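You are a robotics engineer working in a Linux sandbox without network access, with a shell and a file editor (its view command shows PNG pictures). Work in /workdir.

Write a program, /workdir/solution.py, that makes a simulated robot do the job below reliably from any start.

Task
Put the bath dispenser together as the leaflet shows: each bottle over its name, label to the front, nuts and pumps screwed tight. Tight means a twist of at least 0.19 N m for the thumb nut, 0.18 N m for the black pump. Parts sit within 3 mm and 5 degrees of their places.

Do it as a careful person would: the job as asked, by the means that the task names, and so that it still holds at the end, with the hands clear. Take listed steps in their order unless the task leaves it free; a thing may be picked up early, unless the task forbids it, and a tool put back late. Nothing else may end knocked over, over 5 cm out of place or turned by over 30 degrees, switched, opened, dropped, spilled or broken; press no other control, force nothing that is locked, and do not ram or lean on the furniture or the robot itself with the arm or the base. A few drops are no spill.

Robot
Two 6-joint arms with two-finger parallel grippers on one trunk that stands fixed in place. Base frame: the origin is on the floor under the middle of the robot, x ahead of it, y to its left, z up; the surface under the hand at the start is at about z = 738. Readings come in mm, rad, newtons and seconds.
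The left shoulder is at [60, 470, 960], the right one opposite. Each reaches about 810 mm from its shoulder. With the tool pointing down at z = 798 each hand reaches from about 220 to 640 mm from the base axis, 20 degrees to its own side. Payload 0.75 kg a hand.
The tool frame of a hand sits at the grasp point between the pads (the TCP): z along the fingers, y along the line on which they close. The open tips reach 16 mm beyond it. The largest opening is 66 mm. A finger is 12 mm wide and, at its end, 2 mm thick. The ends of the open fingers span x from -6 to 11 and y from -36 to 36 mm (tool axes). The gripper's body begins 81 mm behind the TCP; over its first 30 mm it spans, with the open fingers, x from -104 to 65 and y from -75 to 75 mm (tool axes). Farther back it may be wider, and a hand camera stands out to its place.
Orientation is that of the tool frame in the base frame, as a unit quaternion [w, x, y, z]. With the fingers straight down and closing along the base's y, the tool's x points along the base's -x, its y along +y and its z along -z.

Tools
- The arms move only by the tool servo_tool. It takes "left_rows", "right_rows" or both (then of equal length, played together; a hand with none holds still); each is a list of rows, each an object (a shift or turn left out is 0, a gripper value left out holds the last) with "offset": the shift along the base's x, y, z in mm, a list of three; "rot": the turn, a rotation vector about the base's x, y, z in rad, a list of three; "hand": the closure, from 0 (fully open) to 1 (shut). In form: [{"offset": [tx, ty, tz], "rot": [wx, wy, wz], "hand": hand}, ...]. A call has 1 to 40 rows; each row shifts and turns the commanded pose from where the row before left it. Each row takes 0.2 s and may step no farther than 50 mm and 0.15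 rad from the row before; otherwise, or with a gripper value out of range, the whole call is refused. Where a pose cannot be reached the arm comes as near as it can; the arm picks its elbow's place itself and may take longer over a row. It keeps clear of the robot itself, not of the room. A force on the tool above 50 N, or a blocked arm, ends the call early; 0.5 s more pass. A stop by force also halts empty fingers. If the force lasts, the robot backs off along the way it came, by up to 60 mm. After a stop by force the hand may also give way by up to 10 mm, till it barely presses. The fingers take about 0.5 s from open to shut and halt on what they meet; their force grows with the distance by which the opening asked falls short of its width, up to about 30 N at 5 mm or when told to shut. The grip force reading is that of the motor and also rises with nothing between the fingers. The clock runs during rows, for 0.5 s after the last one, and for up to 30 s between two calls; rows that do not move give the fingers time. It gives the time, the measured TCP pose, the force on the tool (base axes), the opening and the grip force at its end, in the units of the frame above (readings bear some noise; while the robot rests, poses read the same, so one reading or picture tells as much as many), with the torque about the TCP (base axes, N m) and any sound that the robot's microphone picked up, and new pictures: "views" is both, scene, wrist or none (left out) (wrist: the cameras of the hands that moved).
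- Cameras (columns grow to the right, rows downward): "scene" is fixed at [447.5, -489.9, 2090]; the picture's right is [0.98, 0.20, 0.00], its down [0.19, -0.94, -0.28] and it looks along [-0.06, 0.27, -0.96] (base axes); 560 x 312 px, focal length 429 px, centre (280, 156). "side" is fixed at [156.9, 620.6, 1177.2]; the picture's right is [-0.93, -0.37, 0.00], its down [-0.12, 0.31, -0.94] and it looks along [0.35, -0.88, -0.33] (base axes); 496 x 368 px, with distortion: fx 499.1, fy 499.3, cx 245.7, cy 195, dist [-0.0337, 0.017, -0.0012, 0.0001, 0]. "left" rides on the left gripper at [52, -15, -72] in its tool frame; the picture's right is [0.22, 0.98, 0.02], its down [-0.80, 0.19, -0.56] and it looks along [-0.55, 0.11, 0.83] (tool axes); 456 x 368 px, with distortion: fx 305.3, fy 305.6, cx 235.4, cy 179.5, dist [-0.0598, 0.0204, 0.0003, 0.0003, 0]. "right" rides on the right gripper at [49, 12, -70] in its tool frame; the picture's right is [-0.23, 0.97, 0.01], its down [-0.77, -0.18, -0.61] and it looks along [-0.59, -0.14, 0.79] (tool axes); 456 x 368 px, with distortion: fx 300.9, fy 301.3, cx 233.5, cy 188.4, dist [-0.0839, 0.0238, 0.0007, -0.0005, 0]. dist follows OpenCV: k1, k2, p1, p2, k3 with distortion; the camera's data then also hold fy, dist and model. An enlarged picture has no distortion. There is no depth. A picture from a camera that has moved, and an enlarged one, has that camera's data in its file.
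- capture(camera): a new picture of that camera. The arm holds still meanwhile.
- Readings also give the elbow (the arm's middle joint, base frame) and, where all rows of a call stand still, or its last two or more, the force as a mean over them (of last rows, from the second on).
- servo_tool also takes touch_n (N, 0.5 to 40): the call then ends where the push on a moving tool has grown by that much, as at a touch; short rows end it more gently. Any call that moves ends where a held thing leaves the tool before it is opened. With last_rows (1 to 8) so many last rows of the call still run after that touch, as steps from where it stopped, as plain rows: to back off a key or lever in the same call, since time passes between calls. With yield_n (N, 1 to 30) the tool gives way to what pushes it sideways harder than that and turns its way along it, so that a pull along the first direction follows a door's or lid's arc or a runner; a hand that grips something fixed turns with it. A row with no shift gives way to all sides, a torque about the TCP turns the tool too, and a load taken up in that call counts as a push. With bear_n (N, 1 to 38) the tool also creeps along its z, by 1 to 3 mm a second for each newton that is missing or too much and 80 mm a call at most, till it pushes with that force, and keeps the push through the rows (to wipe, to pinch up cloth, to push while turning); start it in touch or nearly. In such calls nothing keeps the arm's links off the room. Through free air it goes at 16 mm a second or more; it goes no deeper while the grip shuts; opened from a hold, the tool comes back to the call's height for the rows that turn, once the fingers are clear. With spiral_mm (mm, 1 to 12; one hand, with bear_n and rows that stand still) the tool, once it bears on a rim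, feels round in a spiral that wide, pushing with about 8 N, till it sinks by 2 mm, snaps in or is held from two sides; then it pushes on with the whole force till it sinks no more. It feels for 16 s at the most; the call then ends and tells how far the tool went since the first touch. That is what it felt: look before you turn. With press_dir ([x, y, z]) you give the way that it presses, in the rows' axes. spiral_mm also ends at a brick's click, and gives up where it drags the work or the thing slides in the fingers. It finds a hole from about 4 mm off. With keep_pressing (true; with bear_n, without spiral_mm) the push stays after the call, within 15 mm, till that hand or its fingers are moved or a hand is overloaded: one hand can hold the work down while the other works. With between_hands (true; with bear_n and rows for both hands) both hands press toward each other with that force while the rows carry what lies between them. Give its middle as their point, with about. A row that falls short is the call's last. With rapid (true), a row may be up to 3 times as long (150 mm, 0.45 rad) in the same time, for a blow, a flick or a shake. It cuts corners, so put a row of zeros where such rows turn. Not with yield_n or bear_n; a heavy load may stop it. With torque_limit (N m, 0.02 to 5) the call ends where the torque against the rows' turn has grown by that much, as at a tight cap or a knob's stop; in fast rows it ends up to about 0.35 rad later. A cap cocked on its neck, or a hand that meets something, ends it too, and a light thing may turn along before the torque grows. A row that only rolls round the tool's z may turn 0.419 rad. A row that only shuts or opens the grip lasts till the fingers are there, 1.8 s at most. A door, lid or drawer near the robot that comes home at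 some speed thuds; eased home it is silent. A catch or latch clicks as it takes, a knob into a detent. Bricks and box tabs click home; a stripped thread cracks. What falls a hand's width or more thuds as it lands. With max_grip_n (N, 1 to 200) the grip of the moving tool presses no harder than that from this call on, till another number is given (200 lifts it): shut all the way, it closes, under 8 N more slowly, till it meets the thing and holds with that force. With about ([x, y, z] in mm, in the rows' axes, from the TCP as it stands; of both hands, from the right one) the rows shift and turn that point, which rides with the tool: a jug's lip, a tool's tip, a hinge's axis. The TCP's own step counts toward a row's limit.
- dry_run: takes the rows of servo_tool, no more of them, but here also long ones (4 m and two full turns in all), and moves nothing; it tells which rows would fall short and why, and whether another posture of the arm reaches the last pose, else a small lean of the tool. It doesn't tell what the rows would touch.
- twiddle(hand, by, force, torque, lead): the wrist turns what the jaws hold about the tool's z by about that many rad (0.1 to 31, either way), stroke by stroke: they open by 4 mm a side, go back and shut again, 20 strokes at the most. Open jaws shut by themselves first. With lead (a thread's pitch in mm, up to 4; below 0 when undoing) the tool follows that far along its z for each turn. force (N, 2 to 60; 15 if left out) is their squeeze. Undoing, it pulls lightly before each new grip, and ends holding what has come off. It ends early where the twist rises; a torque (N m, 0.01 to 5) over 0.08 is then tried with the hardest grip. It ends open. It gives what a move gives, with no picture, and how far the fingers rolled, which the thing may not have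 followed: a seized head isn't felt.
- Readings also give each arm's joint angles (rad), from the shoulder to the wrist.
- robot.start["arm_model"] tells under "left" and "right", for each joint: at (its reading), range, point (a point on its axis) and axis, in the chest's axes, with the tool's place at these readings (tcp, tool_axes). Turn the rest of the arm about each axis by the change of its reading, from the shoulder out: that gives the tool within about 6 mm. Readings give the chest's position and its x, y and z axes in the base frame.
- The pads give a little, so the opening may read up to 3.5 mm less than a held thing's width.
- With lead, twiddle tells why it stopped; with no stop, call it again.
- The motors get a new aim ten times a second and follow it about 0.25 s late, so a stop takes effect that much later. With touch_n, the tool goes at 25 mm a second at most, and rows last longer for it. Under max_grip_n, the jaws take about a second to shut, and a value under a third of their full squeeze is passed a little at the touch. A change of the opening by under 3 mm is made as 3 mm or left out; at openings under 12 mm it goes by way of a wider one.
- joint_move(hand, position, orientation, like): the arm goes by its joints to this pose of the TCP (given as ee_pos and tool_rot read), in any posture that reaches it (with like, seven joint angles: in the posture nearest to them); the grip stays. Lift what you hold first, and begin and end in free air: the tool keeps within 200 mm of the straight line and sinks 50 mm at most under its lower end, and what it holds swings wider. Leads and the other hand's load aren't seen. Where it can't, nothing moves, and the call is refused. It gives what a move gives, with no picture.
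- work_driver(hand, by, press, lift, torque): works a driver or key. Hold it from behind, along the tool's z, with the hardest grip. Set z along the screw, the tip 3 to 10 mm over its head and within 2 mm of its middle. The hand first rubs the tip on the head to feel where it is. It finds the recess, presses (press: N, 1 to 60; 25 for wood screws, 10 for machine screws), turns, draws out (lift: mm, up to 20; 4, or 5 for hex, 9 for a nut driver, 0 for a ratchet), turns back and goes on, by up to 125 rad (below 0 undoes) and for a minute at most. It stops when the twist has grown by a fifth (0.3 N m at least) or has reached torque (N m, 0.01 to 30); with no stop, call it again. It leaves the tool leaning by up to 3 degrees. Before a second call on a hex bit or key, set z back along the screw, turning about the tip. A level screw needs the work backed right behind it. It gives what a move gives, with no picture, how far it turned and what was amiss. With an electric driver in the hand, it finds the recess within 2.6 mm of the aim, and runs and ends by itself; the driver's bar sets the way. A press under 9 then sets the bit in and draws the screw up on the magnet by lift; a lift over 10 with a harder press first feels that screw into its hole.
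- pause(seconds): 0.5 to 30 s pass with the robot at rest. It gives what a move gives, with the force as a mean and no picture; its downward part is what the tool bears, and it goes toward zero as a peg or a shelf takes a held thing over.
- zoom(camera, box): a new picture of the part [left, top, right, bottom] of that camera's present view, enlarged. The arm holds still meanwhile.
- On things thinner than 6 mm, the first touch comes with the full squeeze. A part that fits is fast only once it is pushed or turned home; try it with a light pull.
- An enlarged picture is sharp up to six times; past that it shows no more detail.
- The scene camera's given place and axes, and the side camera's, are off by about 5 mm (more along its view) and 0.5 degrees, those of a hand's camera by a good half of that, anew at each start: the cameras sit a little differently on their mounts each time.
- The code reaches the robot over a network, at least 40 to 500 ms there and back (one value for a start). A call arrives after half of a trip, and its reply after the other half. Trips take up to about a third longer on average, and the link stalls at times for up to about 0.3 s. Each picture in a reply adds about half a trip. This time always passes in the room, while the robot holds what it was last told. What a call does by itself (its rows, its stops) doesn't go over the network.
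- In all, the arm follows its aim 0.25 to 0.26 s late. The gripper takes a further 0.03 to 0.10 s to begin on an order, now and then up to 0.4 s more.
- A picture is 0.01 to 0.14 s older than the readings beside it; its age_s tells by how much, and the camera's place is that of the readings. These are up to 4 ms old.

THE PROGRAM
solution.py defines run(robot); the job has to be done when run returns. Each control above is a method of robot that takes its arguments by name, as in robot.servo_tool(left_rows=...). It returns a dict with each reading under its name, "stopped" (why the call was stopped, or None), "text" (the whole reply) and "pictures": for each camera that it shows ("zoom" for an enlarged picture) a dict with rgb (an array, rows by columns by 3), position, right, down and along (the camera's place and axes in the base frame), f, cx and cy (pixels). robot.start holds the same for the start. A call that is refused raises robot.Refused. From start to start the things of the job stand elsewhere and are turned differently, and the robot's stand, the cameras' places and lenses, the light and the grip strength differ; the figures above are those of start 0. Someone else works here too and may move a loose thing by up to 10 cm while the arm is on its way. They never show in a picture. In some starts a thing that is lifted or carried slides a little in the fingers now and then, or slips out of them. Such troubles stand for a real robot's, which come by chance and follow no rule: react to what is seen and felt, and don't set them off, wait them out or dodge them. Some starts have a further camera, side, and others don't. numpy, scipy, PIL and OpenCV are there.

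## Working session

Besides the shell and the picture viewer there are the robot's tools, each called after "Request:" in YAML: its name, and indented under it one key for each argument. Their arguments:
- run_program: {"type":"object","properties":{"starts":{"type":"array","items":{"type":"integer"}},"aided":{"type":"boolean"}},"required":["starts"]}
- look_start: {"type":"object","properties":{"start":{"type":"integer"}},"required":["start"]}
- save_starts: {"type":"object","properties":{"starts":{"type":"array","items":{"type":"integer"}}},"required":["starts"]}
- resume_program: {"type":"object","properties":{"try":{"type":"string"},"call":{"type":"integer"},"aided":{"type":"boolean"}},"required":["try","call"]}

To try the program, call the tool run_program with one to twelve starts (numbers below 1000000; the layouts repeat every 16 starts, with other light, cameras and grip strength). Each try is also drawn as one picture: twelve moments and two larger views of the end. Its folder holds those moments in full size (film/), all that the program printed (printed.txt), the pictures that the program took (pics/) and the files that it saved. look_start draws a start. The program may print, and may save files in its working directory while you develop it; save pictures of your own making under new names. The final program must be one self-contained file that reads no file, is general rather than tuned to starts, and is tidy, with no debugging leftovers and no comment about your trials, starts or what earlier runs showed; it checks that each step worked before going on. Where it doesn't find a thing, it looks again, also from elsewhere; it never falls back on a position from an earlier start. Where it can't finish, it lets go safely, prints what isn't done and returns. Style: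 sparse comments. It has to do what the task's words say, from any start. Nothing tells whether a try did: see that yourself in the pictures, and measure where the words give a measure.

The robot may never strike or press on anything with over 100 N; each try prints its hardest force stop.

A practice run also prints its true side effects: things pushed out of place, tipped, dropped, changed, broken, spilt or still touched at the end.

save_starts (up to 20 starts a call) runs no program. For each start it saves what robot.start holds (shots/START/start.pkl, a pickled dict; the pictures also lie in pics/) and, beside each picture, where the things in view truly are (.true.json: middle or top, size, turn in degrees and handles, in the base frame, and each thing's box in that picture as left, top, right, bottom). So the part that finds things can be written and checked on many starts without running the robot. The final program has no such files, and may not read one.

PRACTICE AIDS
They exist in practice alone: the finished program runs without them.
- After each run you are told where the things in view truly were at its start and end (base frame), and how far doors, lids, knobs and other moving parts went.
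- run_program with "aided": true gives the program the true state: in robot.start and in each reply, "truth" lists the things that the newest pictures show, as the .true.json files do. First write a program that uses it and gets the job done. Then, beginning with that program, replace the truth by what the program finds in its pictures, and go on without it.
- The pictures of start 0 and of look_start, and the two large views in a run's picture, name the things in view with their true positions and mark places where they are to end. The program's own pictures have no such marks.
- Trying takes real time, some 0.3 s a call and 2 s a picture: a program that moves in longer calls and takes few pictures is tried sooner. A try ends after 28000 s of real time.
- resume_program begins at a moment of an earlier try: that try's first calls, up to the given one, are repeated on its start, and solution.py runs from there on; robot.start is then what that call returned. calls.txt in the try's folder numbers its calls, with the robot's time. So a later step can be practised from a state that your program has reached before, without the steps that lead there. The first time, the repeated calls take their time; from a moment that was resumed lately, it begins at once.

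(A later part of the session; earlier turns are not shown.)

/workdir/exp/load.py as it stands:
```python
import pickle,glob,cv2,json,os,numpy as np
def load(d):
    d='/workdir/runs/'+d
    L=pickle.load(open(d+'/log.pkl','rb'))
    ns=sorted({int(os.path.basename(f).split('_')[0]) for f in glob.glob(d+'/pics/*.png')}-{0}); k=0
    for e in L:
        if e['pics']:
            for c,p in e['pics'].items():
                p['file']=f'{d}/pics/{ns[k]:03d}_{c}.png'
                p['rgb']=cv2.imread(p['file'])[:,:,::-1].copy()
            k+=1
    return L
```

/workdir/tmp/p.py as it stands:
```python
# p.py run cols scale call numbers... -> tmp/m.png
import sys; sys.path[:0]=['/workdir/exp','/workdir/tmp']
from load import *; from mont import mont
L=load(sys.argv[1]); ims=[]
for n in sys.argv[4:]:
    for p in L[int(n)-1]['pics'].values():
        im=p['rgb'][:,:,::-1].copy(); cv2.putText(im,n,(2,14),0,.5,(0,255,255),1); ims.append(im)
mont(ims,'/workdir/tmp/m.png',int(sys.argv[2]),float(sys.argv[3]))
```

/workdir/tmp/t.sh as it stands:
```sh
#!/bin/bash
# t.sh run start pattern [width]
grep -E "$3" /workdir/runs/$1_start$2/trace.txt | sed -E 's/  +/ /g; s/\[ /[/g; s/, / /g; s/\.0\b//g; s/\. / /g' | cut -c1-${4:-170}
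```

Request:
run_program:
  starts: [2,3,4,6,7,9,10,11,12,13,14,15]
  aided: true

```text
start 2: the program ran to its end; ended at 673 s after 383 calls; force stops 2, the hardest at 50 N; side effects: none; picture: runs/019_start2/film.png
truly, at the start (base frame, mm): shampoo bottle middle [498.0, 332.0, 807.0], turned 118.0 degrees; conditioner bottle middle [418.0, 191.0, 807.0], turned 36.0 degrees; body wash bottle middle [577.0, 183.0, 807.0], turned 47.0 degrees; locking plate middle [668.0, -75.0, 755.0], turned -79.0 degrees; thumb nut middle [417.0, -189.0, 749.0], turned -62.0 degrees; thumb nut middle [483.0, -221.0, 749.0], turned -87.0 degrees; black pump middle [434.0, -308.0, 823.0], turned -11.0 degrees; black pump middle [507.0, -323.0, 823.0], turned -11.0 degrees; black pump middle [580.0, -337.0, 823.0], turned -11.0 degrees; pump block middle [509.0, -315.0, 793.0], turned -101.0 degrees; slate dispenser stand middle [498.0, 0.0, 809.0], turned -113.0 degrees; plate rest middle [673.0, -76.0, 747.0], turned -73.0 degrees
truly, at the end (base frame, mm): shampoo bottle middle [526.0, 67.0, 821.0], turned -113.0 degrees; conditioner bottle middle [497.0, 1.0, 821.0], turned -112.0 degrees; body wash bottle middle [470.0, -67.0, 821.0], turned -112.0 degrees; locking plate middle [676.0, -66.0, 755.0], turned -68.0 degrees; thumb nut middle [417.0, -189.0, 749.0], turned -62.0 degrees; thumb nut middle [483.0, -221.0, 749.0], turned -87.0 degrees; black pump middle [434.0, -308.0, 823.0], turned -11.0 degrees; black pump middle [507.0, -323.0, 823.0], turned -11.0 degrees; black pump middle [580.0, -337.0, 823.0], turned -11.0 degrees
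Trying again: something is under the hand
Trying again: something is under the hand
Trying again: the plate is out of reach
Trying again: the plate is out of reach
Trying again: the plate is out of reach
Trying again: the plate is out of reach
Trying again: the plate is out of reach
Trying again: the plate is out of reach
Not done: the plate could not be fitted
real 822

start 3: the program ran to its end; ended at 1087 s after 663 calls; force stops 0; side effects: none; picture: runs/019_start3/film.png
truly, at the start (base frame, mm): shampoo bottle middle [352.0, 33.0, 814.0], turned -113.0 degrees; conditioner bottle middle [530.0, 339.0, 814.0], turned -124.0 degrees; body wash bottle middle [542.0, 212.0, 814.0], turned 120.0 degrees; locking plate middle [602.0, -56.0, 764.0], turned -107.0 degrees; thumb nut middle [340.0, -161.0, 757.0], turned -79.0 degrees; thumb nut middle [369.0, -211.0, 757.0], turned -56.0 degrees; black pump middle [394.0, -385.0, 829.0], turned 4.0 degrees; black pump middle [467.0, -380.0, 829.0], turned 4.0 degrees; black pump middle [540.0, -375.0, 829.0], turned 4.0 degrees; pump block middle [467.0, -373.0, 801.0], turned -86.0 degrees; slate dispenser stand middle [481.0, -64.0, 816.0], turned -106.0 degrees
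truly, at the end (base frame, mm): shampoo bottle middle [500.0, 3.0, 828.0], turned -107.0 degrees; conditioner bottle middle [480.0, -64.0, 828.0], turned -106.0 degrees; body wash bottle middle [461.0, -132.0, 828.0], turned -106.0 degrees; locking plate middle [482.0, -64.0, 869.0], turned -106.0 degrees; thumb nut middle [514.0, 50.0, 879.0], turned -117.0 degrees; thumb nut middle [369.0, -211.0, 757.0], turned -56.0 degrees; black pump middle [394.0, -385.0, 829.0], turned 4.0 degrees; black pump middle [467.0, -380.0, 829.0], turned 4.0 degrees; black pump middle [540.0, -375.0, 829.0], turned 4.0 degrees
Trying again: the nut has left its thread
Trying again: the nut is not where it was
Trying again: the nut is not where it was
Trying again: the nut is not where it was
Trying again: the nut is not where it was
Trying again: the nut is not where it was
Not done: the nut could not be fitted
real 1134

start 4: the program ran to its end; ended at 533 s after 323 calls; force stops 0; side effects: none; picture: runs/019_start4/film.png
truly, at the start (base frame, mm): shampoo bottle middle [513.0, 313.0, 814.0], turned -68.0 degrees; conditioner bottle middle [568.0, 248.0, 814.0], turned -58.0 degrees; body wash bottle middle [400.0, 34.0, 814.0], turned 82.0 degrees; locking plate middle [613.0, 11.0, 761.0], turned -73.0 degrees; thumb nut middle [615.0, -174.0, 755.0], turned -25.0 degrees; thumb nut middle [526.0, -239.0, 755.0], turned -67.0 degrees; black pump middle [444.0, -362.0, 830.0], turned 4.0 degrees; black pump middle [522.0, -357.0, 830.0], turned 11.0 degrees; black pump middle [597.0, -351.0, 830.0], turned 4.0 degrees; pump block middle [520.0, -348.0, 800.0], turned -86.0 degrees; slate dispenser stand middle [510.0, -36.0, 816.0], turned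 -82.0 degrees; plate rest middle [610.0, 16.0, 752.0], turned -76.0 degrees
truly, at the end (base frame, mm): shampoo bottle middle [467.0, 28.0, 829.0], turned -83.0 degrees; conditioner bottle middle [475.0, -46.0, 829.0], turned -83.0 degrees; body wash bottle middle [483.0, -119.0, 829.0], turned -83.0 degrees; locking plate middle [541.0, -1.0, 749.0], turned -82.0 degrees; thumb nut middle [615.0, -174.0, 755.0], turned -25.0 degrees; thumb nut middle [526.0, -239.0, 755.0], turned -67.0 degrees; black pump middle [444.0, -362.0, 830.0], turned 4.0 degrees; black pump middle [522.0, -357.0, 830.0], turned 11.0 degrees; black pump middle [597.0, -351.0, 830.0], turned 4.0 degrees
Trying again: the plate does not sit well in the fingers
Not done: the plate slipped out of the fingers
real 743

start 6: the program ran to its end; ended at 657 s after 446 calls; force stops 0; side effects: none; picture: runs/019_start6/film.png
truly, at the start (base frame, mm): shampoo bottle middle [426.0, 269.0, 806.0], turned -83.0 degrees; conditioner bottle middle [662.0, 243.0, 806.0], turned 100.0 degrees; body wash bottle middle [524.0, 323.0, 806.0], turned 25.0 degrees; locking plate middle [644.0, -56.0, 756.0], turned 100.0 degrees; thumb nut middle [371.0, -192.0, 750.0], turned -79.0 degrees; thumb nut middle [493.0, -177.0, 750.0], turned -132.0 degrees; black pump middle [463.0, -271.0, 821.0], turned -9.0 degrees; black pump middle [534.0, -282.0, 821.0], turned -9.0 degrees; black pump middle [604.0, -293.0, 821.0], turned -9.0 degrees; slate dispenser stand middle [486.0, 12.0, 807.0], turned -71.0 degrees; pump block middle [535.0, -274.0, 793.0], turned -99.0 degrees; plate rest middle [642.0, -53.0, 748.0], turned -93.0 degrees
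truly, at the end (base frame, mm): shampoo bottle middle [465.0, 78.0, 819.0], turned -71.0 degrees; conditioner bottle middle [485.0, 13.0, 819.0], turned -72.0 degrees; body wash bottle middle [507.0, -54.0, 819.0], turned -71.0 degrees; locking plate middle [691.0, -54.0, 751.0], turned 83.0 degrees; thumb nut middle [371.0, -192.0, 750.0], turned -79.0 degrees; thumb nut middle [493.0, -177.0, 750.0], turned -132.0 degrees; black pump middle [463.0, -271.0, 821.0], turned -9.0 degrees; black pump middle [534.0, -282.0, 821.0], turned -9.0 degrees; black pump middle [604.0, -293.0, 821.0], turned -9.0 degrees
Trying again: something is under the hand
Trying again: something is under the hand
Trying again: something is under the hand
Trying again: something is under the hand
Trying again: the plate is out of reach
Trying again: the plate is out of reach
Trying again: the plate is out of reach
Trying again: the plate is out of reach
Not done: the plate could not be fitted
real 859

start 7: the program ran to its end; ended at 1266 s after 703 calls; force stops 0; side effects: none; picture: runs/019_start7/film.png
truly, at the start (base frame, mm): shampoo bottle middle [555.0, 299.0, 807.0], turned -6.0 degrees; conditioner bottle middle [521.0, 369.0, 807.0], turned -54.0 degrees; body wash bottle middle [392.0, 174.0, 807.0], turned -94.0 degrees; locking plate middle [655.0, 85.0, 756.0], turned 81.0 degrees; thumb nut middle [454.0, -215.0, 749.0], turned -121.0 degrees; thumb nut middle [660.0, -200.0, 749.0], turned -87.0 degrees; black pump middle [422.0, -338.0, 822.0], turned 16.0 degrees; black pump middle [493.0, -318.0, 822.0], turned 10.0 degrees; black pump middle [564.0, -298.0, 822.0], turned 16.0 degrees; slate dispenser stand middle [530.0, -18.0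, 808.0], turned -99.0 degrees; pump block middle [491.0, -311.0, 793.0], turned -74.0 degrees; plate rest middle [655.0, 81.0, 748.0], turned -92.0 degrees
truly, at the end (base frame, mm): shampoo bottle middle [539.0, 51.0, 820.0], turned -99.0 degrees; conditioner bottle middle [528.0, -19.0, 820.0], turned -99.0 degrees; body wash bottle middle [518.0, -89.0, 820.0], turned -98.0 degrees; locking plate middle [528.0, -19.0, 861.0], turned 81.0 degrees; thumb nut middle [548.0, 100.0, 872.0], turned 56.0 degrees; thumb nut middle [660.0, -200.0, 749.0], turned -87.0 degrees; black pump middle [422.0, -338.0, 822.0], turned 16.0 degrees; black pump middle [493.0, -318.0, 822.0], turned 10.0 degrees; black pump middle [564.0, -298.0, 822.0], turned 16.0 degrees
Trying again: the nut is not where it was
Trying again: the nut has left its thread
Trying again: the nut cannot be turned
Trying again: the nut cannot be turned
Trying again: the nut cannot be turned
Trying again: the nut cannot be turned
Not done: the nut could not be fitted
real 1391

start 9: the program ran to its end; ended at 1227 s after 718 calls; force stops 0; side effects: none; picture: runs/019_start9/film.png
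truly, at the start (base frame, mm): shampoo bottle middle [529.0, 194.0, 816.0], turned -110.0 degrees; conditioner bottle middle [385.0, 102.0, 816.0], turned -97.0 degrees; body wash bottle middle [612.0, 126.0, 816.0], turned 160.0 degrees; locking plate middle [630.0, -190.0, 760.0], turned -110.0 degrees; thumb nut middle [332.0, -159.0, 754.0], turned -44.0 degrees; thumb nut middle [452.0, -325.0, 754.0], turned -113.0 degrees; black pump middle [429.0, -490.0, 833.0], turned 28.0 degrees; black pump middle [502.0, -458.0, 833.0], turned 24.0 degrees; black pump middle [575.0, -426.0, 833.0], turned 24.0 degrees; slate dispenser stand middle [498.0, -134.0, 818.0], turned -95.0 degrees; plate rest middle [630.0, -194.0, 751.0], turned -92.0 degrees
truly, at the end (base frame, mm): shampoo bottle middle [504.0, -58.0, 831.0], turned -95.0 degrees; conditioner bottle middle [497.0, -134.0, 831.0], turned -95.0 degrees; body wash bottle middle [491.0, -211.0, 831.0], turned -95.0 degrees; locking plate middle [497.0, -134.0, 876.0], turned -95.0 degrees; thumb nut middle [509.0, -4.0, 889.0], turned -24.0 degrees; thumb nut middle [452.0, -325.0, 754.0], turned -113.0 degrees; black pump middle [429.0, -490.0, 833.0], turned 28.0 degrees; black pump middle [502.0, -458.0, 833.0], turned 24.0 degrees; black pump middle [575.0, -426.0, 833.0], turned 24.0 degrees
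Trying again: the nut has left its thread
Trying again: the nut is out of reach
Trying again: the nut is out of reach
Trying again: the nut is out of reach
Trying again: the nut is out of reach
Trying again: the nut is out of reach
Trying again: the nut is out of reach
Not done: the nut could not be fitted
real 1391

start 10: the program did not end by itself; ended at 127 s after 96 calls; force stops 0; side effects: none; picture: runs/019_start10/film.png
truly, at the start (base frame, mm): shampoo bottle middle [460.0, 174.0, 803.0], turned -77.0 degrees; conditioner bottle middle [568.0, 252.0, 803.0], turned -51.0 degrees; body wash bottle middle [353.0, 199.0, 803.0], turned -23.0 degrees; locking plate middle [616.0, 42.0, 748.0], turned -92.0 degrees; thumb nut middle [401.0, -204.0, 741.0], turned -92.0 degrees; thumb nut middle [642.0, -172.0, 741.0], turned -111.0 degrees; black pump middle [424.0, -391.0, 819.0], turned 26.0 degrees; black pump middle [496.0, -357.0, 819.0], turned 26.0 degrees; black pump middle [567.0, -322.0, 819.0], turned 26.0 degrees; pump block middle [492.0, -349.0, 788.0], turned -64.0 degrees; slate dispenser stand middle [482.0, -32.0, 804.0], turned -86.0 degrees; plate rest middle [613.0, 40.0, 739.0], turned -73.0 degrees
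truly, at the end (base frame, mm): shampoo bottle middle [460.0, 174.0, 803.0], turned -77.0 degrees; conditioner bottle middle [568.0, 252.0, 803.0], turned -51.0 degrees; body wash bottle middle [353.0, 199.0, 803.0], turned -23.0 degrees; locking plate middle [616.0, 42.0, 748.0], turned -92.0 degrees; thumb nut middle [401.0, -204.0, 741.0], turned -92.0 degrees; thumb nut middle [642.0, -172.0, 741.0], turned -111.0 degrees; black pump middle [424.0, -391.0, 819.0], turned 26.0 degrees; black pump middle [496.0, -357.0, 819.0], turned 26.0 degrees; black pump middle [567.0, -322.0, 819.0], turned 26.0 degrees

start 11: the program ran to its end; ended at 604 s after 392 calls; force stops 0; side effects: none; picture: runs/019_start11/film.png
truly, at the start (base frame, mm): shampoo bottle middle [444.0, 94.0, 800.0], turned -117.0 degrees; conditioner bottle middle [597.0, 217.0, 800.0], turned -65.0 degrees; body wash bottle middle [497.0, 385.0, 800.0], turned 54.0 degrees; locking plate middle [632.0, -80.0, 748.0], turned -109.0 degrees; thumb nut middle [397.0, -229.0, 742.0], turned -82.0 degrees; thumb nut middle [493.0, -231.0, 742.0], turned -118.0 degrees; black pump middle [341.0, -312.0, 815.0], turned -20.0 degrees; black pump middle [411.0, -338.0, 815.0], turned -20.0 degrees; black pump middle [481.0, -364.0, 815.0], turned -16.0 degrees; pump block middle [414.0, -331.0, 786.0], turned -110.0 degrees; slate dispenser stand middle [518.0, -45.0, 801.0], turned -99.0 degrees; plate rest middle [628.0, -79.0, 740.0], turned -87.0 degrees
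truly, at the end (base frame, mm): shampoo bottle middle [505.0, 41.0, 814.0], turned -100.0 degrees; conditioner bottle middle [494.0, -30.0, 814.0], turned -100.0 degrees; body wash bottle middle [480.0, -102.0, 814.0], turned -100.0 degrees; locking plate middle [587.0, -76.0, 746.0], turned -98.0 degrees; thumb nut middle [397.0, -229.0, 742.0], turned -82.0 degrees; thumb nut middle [493.0, -231.0, 742.0], turned -118.0 degrees; black pump middle [341.0, -312.0, 815.0], turned -20.0 degrees; black pump middle [411.0, -338.0, 815.0], turned -20.0 degrees; black pump middle [481.0, -364.0, 815.0], turned -16.0 degrees
Trying again: the plate does not sit well in the fingers
Not done: the plate slipped out of the fingers
real 810

start 12: the program did not end by itself; ended at 117 s after 96 calls; force stops 0; side effects: none; picture: runs/019_start12/film.png
truly, at the start (base frame, mm): shampoo bottle middle [476.0, 268.0, 807.0], turned -128.0 degrees; conditioner bottle middle [445.0, 23.0, 807.0], turned 33.0 degrees; body wash bottle middle [565.0, -6.0, 807.0], turned -34.0 degrees; locking plate middle [602.0, -196.0, 760.0], turned 77.0 degrees; thumb nut middle [312.0, -196.0, 753.0], turned -88.0 degrees; thumb nut middle [436.0, -380.0, 753.0], turned -99.0 degrees; black pump middle [391.0, -486.0, 822.0], turned 17.0 degrees; black pump middle [458.0, -466.0, 822.0], turned 15.0 degrees; black pump middle [525.0, -445.0, 822.0], turned 17.0 degrees; pump block middle [456.0, -459.0, 794.0], turned -73.0 degrees; slate dispenser stand middle [441.0, -167.0, 809.0], turned -91.0 degrees; plate rest middle [598.0, -195.0, 752.0], turned -100.0 degrees
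truly, at the end (base frame, mm): shampoo bottle middle [476.0, 268.0, 807.0], turned -128.0 degrees; conditioner bottle middle [445.0, 23.0, 807.0], turned 33.0 degrees; body wash bottle middle [565.0, -6.0, 807.0], turned -34.0 degrees; locking plate middle [602.0, -196.0, 760.0], turned 77.0 degrees; thumb nut middle [312.0, -196.0, 753.0], turned -88.0 degrees; thumb nut middle [436.0, -380.0, 753.0], turned -99.0 degrees; black pump middle [391.0, -486.0, 822.0], turned 17.0 degrees; black pump middle [458.0, -466.0, 822.0], turned 15.0 degrees; black pump middle [525.0, -445.0, 822.0], turned 17.0 degrees

start 13: the program ran to its end; ended at 1155 s after 709 calls; force stops 4, the hardest at 50 N; side effects: none; picture: runs/019_start13/film.png
truly, at the start (base frame, mm): shampoo bottle middle [612.0, 149.0, 814.0], turned -108.0 degrees; conditioner bottle middle [503.0, 152.0, 814.0], turned -118.0 degrees; body wash bottle middle [358.0, 211.0, 814.0], turned -51.0 degrees; locking plate middle [587.0, -117.0, 760.0], turned 60.0 degrees; thumb nut middle [379.0, -166.0, 754.0], turned -179.0 degrees; thumb nut middle [467.0, -240.0, 754.0], turned -58.0 degrees; black pump middle [432.0, -358.0, 830.0], turned -17.0 degrees; black pump middle [506.0, -380.0, 830.0], turned -17.0 degrees; black pump middle [579.0, -402.0, 830.0], turned -17.0 degrees; pump block middle [508.0, -372.0, 800.0], turned -107.0 degrees; slate dispenser stand middle [461.0, -50.0, 816.0], turned -89.0 degrees; plate rest middle [582.0, -116.0, 752.0], turned -92.0 degrees
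truly, at the end (base frame, mm): shampoo bottle middle [443.0, 28.0, 828.0], turned -85.0 degrees; conditioner bottle middle [451.0, -46.0, 828.0], turned -84.0 degrees; body wash bottle middle [458.0, -119.0, 828.0], turned -86.0 degrees; locking plate middle [452.0, -45.0, 871.0], turned 96.0 degrees; thumb nut middle [439.0, 79.0, 882.0], turned 110.0 degrees; thumb nut middle [440.0, 74.0, 898.0], turned -157.0 degrees; black pump middle [432.0, -358.0, 830.0], turned -17.0 degrees; black pump middle [506.0, -380.0, 830.0], turned -17.0 degrees; black pump middle [579.0, -402.0, 830.0], turned -17.0 degrees
Trying again: the nut has left its thread
Trying again: the arm was stopped on its way
Trying again: the nut is out of reach
Trying again: the nut is out of reach
Trying again: the nut is out of reach
Trying again: the nut is out of reach
Not done: the nut could not be fitted
real 1288

start 14: the program ran to its end; ended at 381 s after 266 calls; force stops 0; side effects: none; picture: runs/019_start14/film.png
truly, at the start (base frame, mm): shampoo bottle middle [508.0, 214.0, 798.0], turned -55.0 degrees; conditioner bottle middle [665.0, 33.0, 798.0], turned 122.0 degrees; body wash bottle middle [392.0, 3.0, 798.0], turned 70.0 degrees; locking plate middle [590.0, -244.0, 749.0], turned 65.0 degrees; thumb nut middle [466.0, -345.0, 743.0], turned -122.0 degrees; thumb nut middle [403.0, -199.0, 743.0], turned -88.0 degrees; black pump middle [378.0, -427.0, 812.0], turned -16.0 degrees; black pump middle [446.0, -446.0, 812.0], turned -16.0 degrees; black pump middle [513.0, -465.0, 812.0], turned -16.0 degrees; pump block middle [448.0, -439.0, 785.0], turned -106.0 degrees; slate dispenser stand middle [521.0, -140.0, 799.0], turned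 -108.0 degrees; plate rest middle [593.0, -243.0, 741.0], turned -104.0 degrees
truly, at the end (base frame, mm): shampoo bottle middle [540.0, -76.0, 811.0], turned -108.0 degrees; conditioner bottle middle [665.0, 33.0, 798.0], turned 122.0 degrees; body wash bottle middle [392.0, 3.0, 798.0], turned 70.0 degrees; locking plate middle [590.0, -244.0, 749.0], turned 65.0 degrees; thumb nut middle [466.0, -345.0, 743.0], turned -122.0 degrees; thumb nut middle [403.0, -199.0, 743.0], turned -88.0 degrees; black pump middle [378.0, -427.0, 812.0], turned -16.0 degrees; black pump middle [446.0, -446.0, 812.0], turned -16.0 degrees; black pump middle [513.0, -465.0, 812.0], turned -16.0 degrees
Trying again: the bottle is out of reach
Trying again: the bottle is out of reach
Trying again: the bottle is out of reach
Trying again: the bottle is out of reach
Trying again: the bottle is out of reach
Trying again: the bottle is out of reach
Trying again: the bottle is out of reach
Trying again: the bottle is out of reach
Not done: the bottle could not be fitted
real 591

start 15: the program did not end by itself; ended at 112 s after 96 calls; force stops 0; side effects: none; picture: runs/019_start15/film.png
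truly, at the start (base frame, mm): shampoo bottle middle [570.0, 239.0, 799.0], turned -65.0 degrees; conditioner bottle middle [513.0, 416.0, 799.0], turned 124.0 degrees; body wash bottle middle [375.0, 164.0, 799.0], turned 46.0 degrees; locking plate middle [608.0, 50.0, 752.0], turned 88.0 degrees; thumb nut middle [487.0, -242.0, 745.0], turned -69.0 degrees; thumb nut middle [454.0, -182.0, 745.0], turned -115.0 degrees; black pump middle [605.0, -297.0, 814.0], turned 39.0 degrees; black pump middle [660.0, -254.0, 814.0], turned 39.0 degrees; black pump middle [714.0, -211.0, 814.0], turned 39.0 degrees; slate dispenser stand middle [468.0, 6.0, 801.0], turned -96.0 degrees; plate rest middle [609.0, 52.0, 744.0], turned -108.0 degrees
truly, at the end (base frame, mm): shampoo bottle middle [570.0, 239.0, 799.0], turned -65.0 degrees; conditioner bottle middle [513.0, 416.0, 799.0], turned 124.0 degrees; body wash bottle middle [375.0, 164.0, 799.0], turned 46.0 degrees; locking plate middle [608.0, 50.0, 752.0], turned 88.0 degrees; thumb nut middle [487.0, -242.0, 745.0], turned -69.0 degrees; thumb nut middle [454.0, -182.0, 745.0], turned -115.0 degrees; black pump middle [605.0, -297.0, 814.0], turned 39.0 degrees; black pump middle [660.0, -254.0, 814.0], turned 39.0 degrees; black pump middle [714.0, -211.0, 814.0], turned 39.0 degrees
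```

```bash
cd /workdir; free -m; cat /sys/fs/cgroup/memory.max /sys/fs/cgroup/memory.events 2>/dev/null; ls runs/019_start10; cat runs/019_start10/printed.txt; tail -2 runs/019_start10/calls.txt; for s in 3 9; do echo == $s; tmp/t.sh 019 $s . | grep -B22 -A6 -m1 TROUBLE | grep -v settle | cut -c1-150; done
```

```text
               total        used        free      shared  buff/cache   available
Mem:            3984         374        3427          13         415        3610
Swap:              0           0           0
calls.txt
film
film.png
pics
printed.txt
solution.py
95 126.4 s zoom
96 126.7 s zoom
== 3
559 931 stroke nut left 110 of 110 0.12 False tw 0.15 w 24 [-11 7.1 1.3] [1.01 -0.32 -0.78] z 127.66
563 936 fit nut 0.85 275 [0.5 0.1 0.1 -0 0 -0 ]
563 936 locate nut 0.85 [0.5 0.1 0.1 -0 0 -0 ]
568 949 stroke nut left 111 of 110 0.12 False tw 0.16 w 22.7 [-23.6 16.3 0.6] [-0.07 0.06 0.07] z 127.49
572 954 fit nut 0.73 280 [-0.3 0.3 0.1 -0 -0 -0 ]
572 954 locate nut 0.73 [-0.3 0.3 0.1 -0 -0 -0 ]
576 965 stroke nut left 110 of 110 0.12 False tw 0.15 w 24 [-24.7 16.6 0.9] [-0.51 -1.05 -0.18] z 127.33
580 970 fit nut 0.48 232 [-1.5 0.7 -0.9 0 0 0 ]
580 970 locate nut 0.48 [-1.5 0.7 -0.9 0 0 0 ]
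584 979 stroke nut left 110 of 110 0.12 False tw 0.16 w 22.7 [-19 13.7 2 ] [0.89 1.64 -0.39] z 126.06
588 984 fit nut 0.41 229 [1.2 1.1 0.1 -0 0 0 ]
588 984 locate nut 0.4 LOST
588 984 TROUBLE the nut has left its thread
589 984 spy pic#221 []
601 995 fit stand 0.63 577 [0.2 0.3 0 -0 0 0.1]
601 995 locate stand 0.63 [0.2 0.3 0 -0 0 0.1]
601 995 fit block 0.79 392 [-0 0 0.1 -0 -0 0 ]
601 995 locate block 0.79 [-0 0 0.1 -0 -0 0 ]
601 995 fit pump 0.74 125 [0 0 -0 0 -0 -0.]
== 9
618 1080 stroke nut left 90 of 90 0.12 False tw 0.2 w 25 [-20.7 12.6 -1.2] [-0.1 -0.23 -0.95] z 128.79
622 1085 fit nut 0.86 291 [0.4 0.1 -0.2 -0 0 0 ]
622 1085 locate nut 0.86 [0.4 0.1 -0.2 -0 0 0 ]
626 1096 stroke nut left 90 of 90 0.12 False tw 0.17 w 25 [-20.7 15.1 0.6] [-0.35 -0.51 0.35] z 128.35
630 1101 fit nut 0.77 285 [-0.2 -0.1 -0.3 -0 -0 -0 ]
630 1101 locate nut 0.77 [-0.2 -0.1 -0.3 -0 -0 -0 ]
634 1114 stroke nut left 90 of 90 0.12 False tw 0.19 w 24.8 [-12.5 9.5 2 ] [-0.84 -0.42 -0.3 ] z 127.84
638 1119 fit nut 0.64 224 [-4.1 1.7 -1.2 -0 -0 -0 ]
638 1119 locate nut 0.64 [-4.1 1.7 -1.2 -0 -0 -0 ]
640 1119 fit stand 0.61 325 [-0.5 -0.1 0 0 0 0 ]
640 1119 locate stand 0.61 [-0.5 -0.1 0 0 0 0 ]
643 1129 stroke nut left 91 of 90 0.12 False tw 0.19 w 25 [-29 25.2 3.3] [-3 1.85 0.27] z 126.49
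647 1134 fit nut 0.42 224 [-5.1 4.4 0.4 -0 -0 -0 ]
647 1134 locate nut 0.4 LOST
647 1134 TROUBLE the nut has left its thread
648 1134 spy pic#237 []
662 1146 fit stand 0.63 349 [0.2 0.9 -0 -0 0 -0.3]
662 1146 locate stand 0.63 [0.2 0.9 -0 -0 0 -0.3]
662 1146 fit block 0.51 477 [0 -0 0 -0 -0 -0.]
662 1146 locate block 0.51 [0 -0 0 -0 -0 -0.]
662 1146 fit pump 0.54 129 [-0 -0 0 -0 0 -0.]
```

```bash
cd /workdir && for s in 3 9 7 13; do echo == $s; tmp/t.sh 019 $s 'stroke|locate nut|SEATED nut' | awk '/locate/{l=$5" "$6" "$7" "$8; next}{print $0" | "l}' | sed 's/stroke nut //; s/False/-/' | cut -c1-130 | head -24; done; python3 tmp/p.py 019_start9 4 0.6 621 622 629 630 637 638 646 647 648
```

```text
== 3
367 578 SEATED nut [-0.5 -0.7 -0.4 -0.2 -0.1 0.2] | 0.97 [0.3 0.4 -0.4
400 625 SEATED nut [0.4 -0 -0.6 0.6 0 -0 ] | 0.93 [0.3 -0.3 0.3
413 649 left 110 of 110 0.09 True tw 0.06 w 23.5 [-6.8 5.3 -0.3] [-0.47 -1.33 -0.58] z 131.2 | 0.92 [0.5 0.6 -0.3
422 670 left 25 of 26 0.26 - tw 0.08 w 24 [16.9 -18 -0.1] [0.22 -0 0.16] z 131.23 | 0.9 [0.5 -0.3 0.3
437 696 left 25 of 26 0.26 - tw 0.11 w 23.5 [18.9 -19.1 0.8] [0.6 0.08 0.66] z 131.24 | 0.91 [0 -0.1 0.1
445 718 left 26 of 26 0.26 - tw 0.04 w 23 [13 -12.5 -2.6] [0.14 -0 -0.1 ] z 131.43 | 0.9 [-0 0.2 0.3
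454 736 left 110 of 110 0.12 - tw 0.19 w 24 [-21.3 11.5 -0.5] [-0.44 -0.51 -0.45] z 131.02 | 0.9 [-0.2 0.1 -0.3
462 754 left 110 of 110 0.12 - tw 0.11 w 23 [-1.6 2.5 3.3] [0.03 -0.08 -0.47] z 130.91 | 0.89 [-0 0.4 0.2
470 772 left 110 of 110 0.12 - tw 0.18 w 24 [-12.5 6.4 -0.1] [0.09 -0.76 -0.19] z 130.59 | 0.89 [-0.2 0.2 -0
478 786 left 111 of 110 0.12 - tw 0.17 w 23.5 [-22.1 14.6 1 ] [-0.06 0.22 -0.04] z 130.11 | 0.88 [0.2 -0.2 -0.2
488 806 left 111 of 110 0.12 - tw 0.15 w 23.5 [-25.3 16.5 -0.1] [-0.52 -0.93 0.8 ] z 129.9 | 0.88 [0.1 0 0.1
504 829 left 110 of 110 0.12 - tw 0.17 w 23.5 [-23 14.4 -1.6] [0.83 -0.14 -0.65] z 129.69 | 0.89 [-0.3 -0.2 0.1
517 850 left 110 of 110 0.12 - tw 0.16 w 23.2 [-21.8 13 0.4] [0.16 -0.57 -0.42] z 129.3 | 0.87 [-0.2 0.3 -0.1
526 866 left 110 of 110 0.12 - tw 0.15 w 24 [-20.3 12.1 0.6] [0.09 -0.09 -0.1 ] z 129 | 0.88 [0.2 0.1 0
535 884 left 110 of 110 0.12 - tw 0.21 w 22.7 [-21.4 13.9 0.3] [-0.96 -0.71 -0.8 ] z 128.73 | 0.88 [0.1 -0.2 0
543 899 left 110 of 110 0.12 - tw 0.14 w 24 [-20.4 12.2 0.8] [0.55 -0.49 -0.5 ] z 128.39 | 0.88 [-0.3 -0.7 -0
550 913 left 111 of 110 0.12 - tw 0.17 w 22.4 [-21.4 13.9 -1.5] [0.99 0.08 -0.43] z 128.06 | 0.86 [-0.1 -0.1 -0
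559 931 left 110 of 110 0.12 - tw 0.15 w 24 [-11 7.1 1.3] [1.01 -0.32 -0.78] z 127.66 | 0.88 [0.1 -0.6 -0.1
568 949 left 111 of 110 0.12 - tw 0.16 w 22.7 [-23.6 16.3 0.6] [-0.07 0.06 0.07] z 127.49 | 0.85 [0.5 0.1 0.1
576 965 left 110 of 110 0.12 - tw 0.15 w 24 [-24.7 16.6 0.9] [-0.51 -1.05 -0.18] z 127.33 | 0.73 [-0.3 0.3 0.1
584 979 left 110 of 110 0.12 - tw 0.16 w 22.7 [-19 13.7 2 ] [0.89 1.64 -0.39] z 126.06 | 0.48 [-1.5 0.7 -0.9
== 9
424 684 SEATED nut [-1.3 -0.7 -0 0.2 -0.4 -0.2] | 0.93 [-0.4 -0.3 0.1
440 722 left 90 of 90 0.09 - tw 0.2 w 24.8 [-18.2 13.2 -0.2] [-0.64 -1.64 -0.38] z 131.82 | 0.89 [0.2 1.2 0.3
448 741 left 90 of 90 0.09 - tw 0.14 w 24.8 [-4.7 3.1 4.5] [0.4 -0.8 -0.58] z 132.01 | 0.86 [0.3 1.1 0.5
459 762 left 90 of 90 0.09 - tw 0.05 w 24.8 [-6.5 4.7 0.2] [-0.46 -0.06 -0.02] z 131.71 | 0.87 [0.1 -0 -0.1
467 777 left 90 of 90 0.09 - tw 0.14 w 25 [-20 16.8 1.4] [0.13 -0.57 -0.22] z 131.59 | 0.86 [-0.2 -0.2 0.1
474 792 left 91 of 90 0.09 - tw 0.21 w 25 [-19.8 14.7 -0.8] [-0.07 -0.22 -0.54] z 131.18 | 0.89 [-0.1 0 -0.2
484 811 left 90 of 90 0.09 - tw 0.19 w 24.8 [-17.3 11.6 1.9] [0.45 -0.57 0.15] z 130.98 | 0.88 [-0 0.1 0
496 836 left 90 of 90 0.09 - tw 0.16 w 25 [-19.1 13.9 2.1] [-0.39 -0.1 0.11] z 130.79 | 0.87 [0.1 -0.1 0
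504 853 left 90 of 90 0.09 - tw 0.19 w 24.8 [-18.4 12.6 1.2] [-0.04 -0.7 -0.42] z 130.54 | 0.88 [-0.2 0.1 -0
512 868 left 91 of 90 0.09 - tw 0.23 w 25 [-18.3 14.5 0.4] [-0.08 -0.44 -0.14] z 130.15 | 0.88 [0.1 -0.1 -0.2
522 882 left 1 of 90 0.09 True tw -0.16 w 24.8 [-11.8 18.5 -4.5] [0.3 0.47 -0.35] z 130 | 0.88 [0.1 0.3 0.1
531 907 left 25 of 26 0.26 - tw 0.09 w 25 [16 -18.9 -4.8] [-0.16 -0.4 0.11] z 129.76 | 0.91 [0 -1 -0.3
541 932 left 25 of 26 0.26 - tw 0.13 w 26.6 [18.8 -23.2 -0.1] [0.39 -0.06 1.23] z 129.84 | 0.91 [-0.4 0.2 0.2
552 963 left 26 of 26 0.26 - tw -0.01 w 25.6 [8.7 -11.3 0.1] [-0.31 -0.21 -0.67] z 129.84 | 0.9 [0 0.3 0.1
562 979 left 90 of 90 0.12 - tw 0.22 w 26.4 [-20.4 14.1 0.5] [0.16 -0.53 0.59] z 129.94 | 0.89 [-0.2 0.1 0.2
578 1006 left 90 of 90 0.12 - tw 0.2 w 26 [-18.2 12.3 0.1] [0.18 -0.9 -0.06] z 129.57 | 0.84 [-0.1 -0.2 -0.1
593 1033 left 90 of 90 0.12 - tw 0.16 w 25.6 [-20.6 15.4 1.8] [-0.96 -0.24 0.5 ] z 129.27 | 0.85 [-0.2 0.2 -0.1
604 1054 left 90 of 90 0.12 - tw 0.18 w 25.2 [-19.9 16.7 1.2] [-0.46 -0.4 0.67] z 129.12 | 0.87 [0.1 -0.1 0.1
618 1080 left 90 of 90 0.12 - tw 0.2 w 25 [-20.7 12.6 -1.2] [-0.1 -0.23 -0.95] z 128.79 | 0.87 [-0.1 0.1 -0.1
626 1096 left 90 of 90 0.12 - tw 0.17 w 25 [-20.7 15.1 0.6] [-0.35 -0.51 0.35] z 128.35 | 0.86 [0.4 0.1 -0.2
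634 1114 left 90 of 90 0.12 - tw 0.19 w 24.8 [-12.5 9.5 2 ] [-0.84 -0.42 -0.3 ] z 127.84 | 0.77 [-0.2 -0.1 -0.3
643 1129 left 91 of 90 0.12 - tw 0.19 w 25 [-29 25.2 3.3] [-3 1.85 0.27] z 126.49 | 0.64 [-4.1 1.7 -1.2
== 7
450 790 SEATED nut [1.6 2 -0.9 0.5 -0.2 0.1] | 0.91 [0.2 0.1 -0.3
479 841 SEATED nut [0.1 -0.2 -0.9 0.1 0.2 0.3] | 0.94 [0 -0.2 -0.6
492 867 left 110 of 110 0.09 - tw 0.12 w 24.1 [-23.3 13.9 0.4] [-0.84 -0.82 -0.46] z 131.45 | 0.89 [0.7 -0.5 -0
499 883 left 110 of 110 0.09 - tw 0.16 w 22.4 [-20.8 12 -0.1] [0.66 -0.13 -0.33] z 131.38 | 0.93 [-0.1 -0.6 0.2
509 906 left 110 of 110 0.09 - tw 0.15 w 24.1 [-20.7 12.2 -0.1] [-0.5 -0.35 -0.34] z 131.05 | 0.94 [-0.4 -0.1 -0
517 922 left 110 of 110 0.09 - tw 0.15 w 22.8 [-19.5 11.1 1.2] [0.36 -0.63 -0.23] z 130.8 | 0.94 [0.1 0.5 0.1
525 941 left 110 of 110 0.09 - tw 0.14 w 24.1 [-19.6 12.5 0.3] [0.13 -0.28 -0.14] z 130.34 | 0.93 [0.2 -0.1 -0.1
533 960 left 110 of 110 0.09 - tw 0.15 w 22.8 [-21.3 12.6 -0.7] [0.48 -0.25 -0.37] z 130.14 | 0.94 [0 -0 0.1
541 977 left 110 of 110 0.09 - tw 0.13 w 24.1 [-20.6 11.8 -0.3] [0.28 0.09 -0.13] z 129.55 | 0.93 [-0.2 -0.3 -0.3
551 999 left 110 of 110 0.09 - tw 0.14 w 22.8 [-20.3 10.9 -1.2] [0.52 -0.23 0.21] z 129.65 | 0.93 [0.2 -0.1 0.4
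559 1015 left 110 of 110 0.09 - tw 0.12 w 24.1 [-12.7 8.3 1.9] [0.86 0.19 0.27] z 129.14 | 0.92 [0.1 0.3 -0.2
567 1031 left 110 of 110 0.09 - tw 0.12 w 22.8 [-17.8 9.2 -1.6] [-0.05 -0.25 0.43] z 128.53 | 0.93 [-0.5 -0.4 -0.3
578 1055 left 110 of 110 0.09 - tw 0.1 w 24.1 [-19.8 12.1 1.1] [0.35 -0.08 0.16] z 128.54 | 0.93 [-0.4 0.1 0.3
586 1071 left 110 of 110 0.09 - tw 0.15 w 22.8 [-19.5 10.9 -0.1] [0.48 -0.38 0.13] z 128.17 | 0.93 [-0.2 0.2 -0.1
594 1087 left 110 of 110 0.09 - tw 0.12 w 24.1 [-21 11.9 0.4] [0.48 -0.86 -0.01] z 127.85 | 0.92 [-0.2 0.2 -0
602 1108 left 110 of 110 0.09 - tw 0.15 w 22.8 [-18.9 11.1 0.1] [0.47 -0.36 0.83] z 127.62 | 0.92 [-0.1 -0.3 0.1
609 1125 left 110 of 110 0.09 - tw 0.07 w 24.1 [-12.2 7.5 0.8] [-0.33 -0.41 -0.07] z 127.16 | 0.92 [0.1 0.2 -0.1
617 1141 left 110 of 110 0.09 - tw 0.15 w 22.8 [-20.5 12 0.4] [0.32 -0.03 -0.17] z 126.73 | 0.92 [0.4 -0.4 -0.1
625 1159 left 110 of 110 0.09 - tw 0.18 w 24.1 [-19.4 10.8 -0.3] [0.25 -0.45 -0.53] z 126.33 | 0.92 [-0.1 -0.4 -0.1
634 1179 left 110 of 110 0.09 - tw 0.17 w 22.8 [-17.7 11 -0.4] [0.18 -0.1 -0.77] z 125.6 | 0.88 [0.1 -0.2 -0.4
641 1191 left 26 of 110 0.09 True tw -0.17 w 22.8 [-14 12.9 -3.6] [-1.2 0.72 -0.4 ] z 123.29 | 0.73 [-0.3 0.1 -2.2
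650 1214 left 26 of 26 0.26 - tw 0 w 22.8 [21.3 -18.6 0.4] [0.66 -1.15 -0.8 ] z 123.79 | 0.51 [-1.8 -0.7 0.8
== 13
411 590 SEATED nut [-0 -0 -0.7 0.2 -0.1 -0.1] | 0.98 [-0.3 0.6 -0.5
433 626 left 13 of 180 0.09 True tw -0.09 w 23.9 [-3.4 3.8 -2 ] [-0.86 -0.48 0.41] z 131.24 | 0.92 [0.2 -0.1 -0.2
441 642 left 26 of 26 0.26 - tw 0.03 w 25.3 [17 -20.3 -0.6] [0.09 0.1 -0.17] z 130.96 | 0.92 [1.1 1.3 -0.2
448 657 left 26 of 26 0.26 - tw 0.09 w 24 [19.1 -20.5 0.6] [-0.38 0.02 -0.24] z 130.65 | 0.92 [0 0.5 -0.2
458 676 left 25 of 26 0.26 - tw 0.02 w 25.6 [7.1 -8.3 -3.7] [0.17 -0.2 -0.38] z 130.86 | 0.93 [0.1 -0.5 0.3
465 692 left 180 of 180 0.12 - tw 0.05 w 23.8 [-19.4 15.8 -0.5] [0.04 -0.78 -0.71] z 130.76 | 0.92 [0.1 -0.1 -0
473 710 left 180 of 180 0.12 - tw 0.08 w 23.8 [-16 13.5 -0.2] [-0.68 -0.43 -0.43] z 130.57 | 0.93 [-0 0.2 0.3
486 734 left 180 of 180 0.12 - tw 0.07 w 23.8 [-17.5 15.6 -0.1] [0.13 -0.26 -0.23] z 130.17 | 0.92 [-0 -0 0.1
495 757 left 180 of 180 0.12 - tw 0.04 w 23.8 [-16.1 14.9 0 ] [-0.05 -0.13 -0.99] z 129.54 | 0.93 [-0.1 0.1 -0.1
503 774 left 180 of 180 0.12 - tw 0.08 w 23.8 [-18 16.4 -0.3] [-0.7 -0.28 -1.02] z 128.93 | 0.91 [0.1 -0.1 -0.1
519 795 left 10 of 180 0.12 True tw -0.09 w 23.9 [-8.6 9.5 -3.7] [-0.53 -0.08 0.26] z 128.56 | 0.92 [-0.2 -0.1 0.1
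528 817 left 25 of 26 0.26 - tw 0.09 w 24 [17.8 -19.1 0.7] [0.9 0.48 0.35] z 128.38 | 0.91 [0.5 -0.6 -0.2
538 839 left 26 of 26 0.26 - tw -0.02 w 25.4 [5.4 -6.3 -3.3] [0.59 0.19 0.55] z 128.05 | 0.91 [-0.2 -0.1 -0.3
548 857 left 26 of 26 0.26 - tw 0.03 w 24 [16.5 -18.8 1.9] [-0.4 0.33 -0.35] z 128.21 | 0.92 [-0.2 0.2 0.2
555 871 left 180 of 180 0.15 - tw 0.04 w 25.4 [-8.5 8 1.5] [-0.59 -0.52 -0.57] z 128.13 | 0.91 [-0.2 -0.6 -0
565 894 left 180 of 180 0.15 - tw 0.04 w 25.3 [-17.7 14.9 -0.6] [-1.4 0.16 -0.41] z 127.95 | 0.9 [0.3 -0.2 0.3
574 914 left 180 of 180 0.15 - tw 0 w 25.1 [-19.7 17.9 0.9] [-1.32 -0.36 -0.85] z 127.34 | 0.91 [0.4 0.2 -0.1
582 935 left 180 of 180 0.15 - tw 0.06 w 24.7 [-18.2 16 -0.2] [-0.52 0.26 -0.6 ] z 126.78 | 0.91 [-0.1 -0.2 -0.1
590 953 left 179 of 180 0.15 - tw 0.14 w 23.9 [-15.6 15.6 0 ] [-0.63 0.11 0.04] z 125.85 | 0.86 [0.4 0.1 -0.5
598 965 left 9 of 180 0.15 True tw -0.21 w 23.8 [1.5 -1.7 1.9] [0.64 0.03 0.54] z 123.88 | 0.53 [-0.2 0.1 -1.6
643 1030 SEATED nut [4.2 1.3 -15.4 -0.6 -1.7 0 ] | 0.97 [1 -0.1 -31.6
```

View /workdir/tmp/m.png

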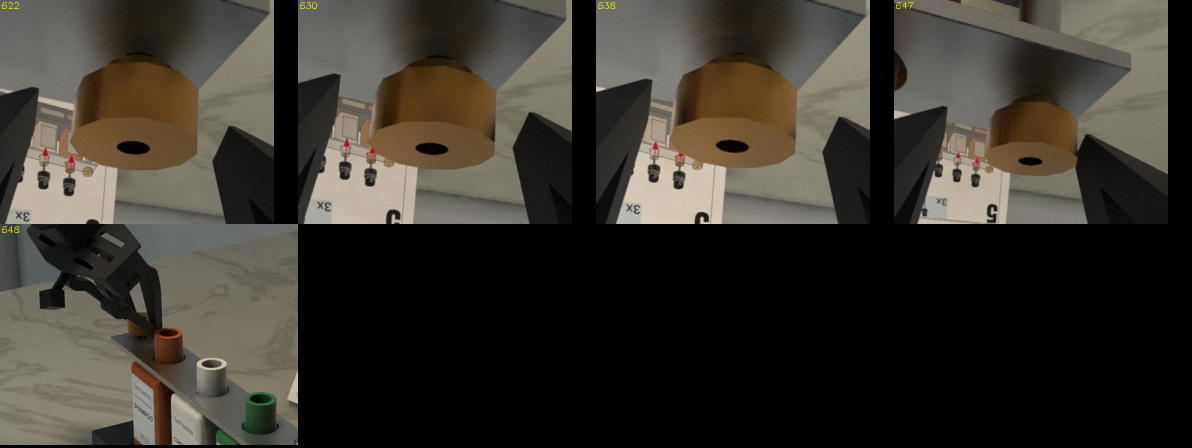

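```bash
cd /workdir && for s in 4 11 2; do echo == $s; tmp/t.sh 019 $s . | grep -A75 -m1 'LEG plate' | grep -v ' fit ' | cut -c1-120 | head -22; done
```

```text
== 4
294 475 LEG plate left lean 45 w 44.89 [122.42 0 -3.17] [611.91 11.26 757.67] [509.66 -35.41 868.67] margin 8
298 491 locate plate 0.63 [0.2 -1.1 -0.4 0 -0 0 ]
301 494 locate plate 0.65 [-0.1 0.4 -0.4 -0 -0 -0.1]
301 494 settle 6.2 -3.9
302 497 settle 0.9 0.3
302 497 settle 2.5 -5.7
303 498 settle 1.1 0.2
304 500 gripped plate 44.4 44.89 [0.3 1.1 -0.1 -0.1 -0.2 0 ]
307 502 locate plate 0.59 [3.1 1 -25.3 -0 -12 -0.2]
310 508 locate plate 0.4 LOST
310 508 TROUBLE the plate does not sit well in the fingers
311 508 spy pic#152 []
312 512 lower 162.1 owed 1.3 [1 1.9 3.6]
313 514 lower 155.1 owed 2.3 [3.5 0.4 4.3]
314 516 lower 146.1 owed 1.3 [1.1 1.5 2.6]
315 517 lower 137 owed 0.2 [0.1 2.7 2.2]
316 519 lower 131.4 owed 2.6 [2.7 0.9 2.8]
317 520 lower 121.4 owed 0.6 [-2.1 3.8 1.8]
318 522 lower 114 owed 1.2 [-2.5 2.9 3 ]
319 523 lower 106.3 owed 1.5 [1 1.7 3.5]
320 525 lower 100.8 owed 4 [1.5 1.6 2.6]
321 526 lower 91.9 owed 3.1 [4.5 1.1 3 ]
== 11
357 542 LEG plate right lean 40 w 43.41 [-118.4 0 -3.05] [630.94 -82.52 742.23] [516.67 -47.29 852.07] margin 8
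361 558 locate plate 0.68 [0 -0 0.1 0 0 -0 ]
364 562 locate plate 0.7 [-0 0.1 0.2 0 0 0 ]
364 562 settle 3.5 -4.8
365 564 settle 0.5 0.3
365 564 settle 3 -1.7
366 565 settle 0.8 -0.8
367 567 lower 5.5 owed 3.8 [-5.9 -2.6 6.5]
368 568 gripped plate 42.9 43.41 [-1.2 0.3 0.4 0.2 -0.2 0.1]
371 570 locate plate 0.76 [-2 0.3 -22.5 0.1 12 0.1]
374 576 locate plate 0.43 [1.4 0.6 8.7 1.8 -1.7 0.5]
376 576 locate stand 0.71 [-0 -0.1 0.1 -0 -0 0 ]
376 576 settle 28 -16.1
377 581 settle 26.8 0.3
378 583 settle 9.2 1
379 584 settle 11.9 0.2
380 585 settle 9.7 -2.8
381 586 settle 7.1 4.4
382 588 settle 3.5 -2.6
383 589 settle 2.2 2
384 590 settle 1.3 -0.5
385 592 lower 2.2 owed 0 [-7.2 -3.1 2.1]
== 2
281 551 LEG plate right lean 45 w 55.66 [-110.32 0 1.04] [664.95 -79.06 750.73] [335 15 740.07] margin 8
285 568 locate plate 0.92 [-0 -0.1 0.5 0 0 0.1]
288 571 locate plate 0.93 [1.4 -2.4 0.1 -0 0 2.5]
288 571 settle 12.1 -4.9
289 574 settle 2.2 -4.5
290 575 settle 2.6 -4.6
291 576 settle 2.4 -3.9
291 576 settle 1.2 -9.9
292 578 settle 4.5 -9.7
293 579 settle 19.3 -5.4
293 579 TROUBLE something is under the hand
294 579 spy pic#133 []
307 590 locate stand 0.67 [-0 0 0.1 -0 0 0 ]
307 590 locate block 0.73 [-0 -0 0.1 -0 0 -0 ]
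307 590 locate plate 0.95 [6.7 -3.5 -0 -0 -0 2 ]
307 590 locate pump 0.67 [-0 -0 0 -0 0 -0.]
307 590 locate pump 0.57 [-0 -0 0 -0 0 -0.]
307 590 locate pump 0.61 [-0 0 0 -0 0 0.]
307 590 locate nut 0.47 [-0 -0 0 0 0 -0.4]
307 590 locate nut 0.41 [-0 0 -0 -0 -0 -0.3]
307 590 LEG plate right lean 45 w 55.66 [-110.32 0 1.04] [669.04 -69.97 751.3 ] [335 15 740.07] margin 8
311 606 locate plate 0.91 [-0.1 -0 0 0 0 0 ]
```

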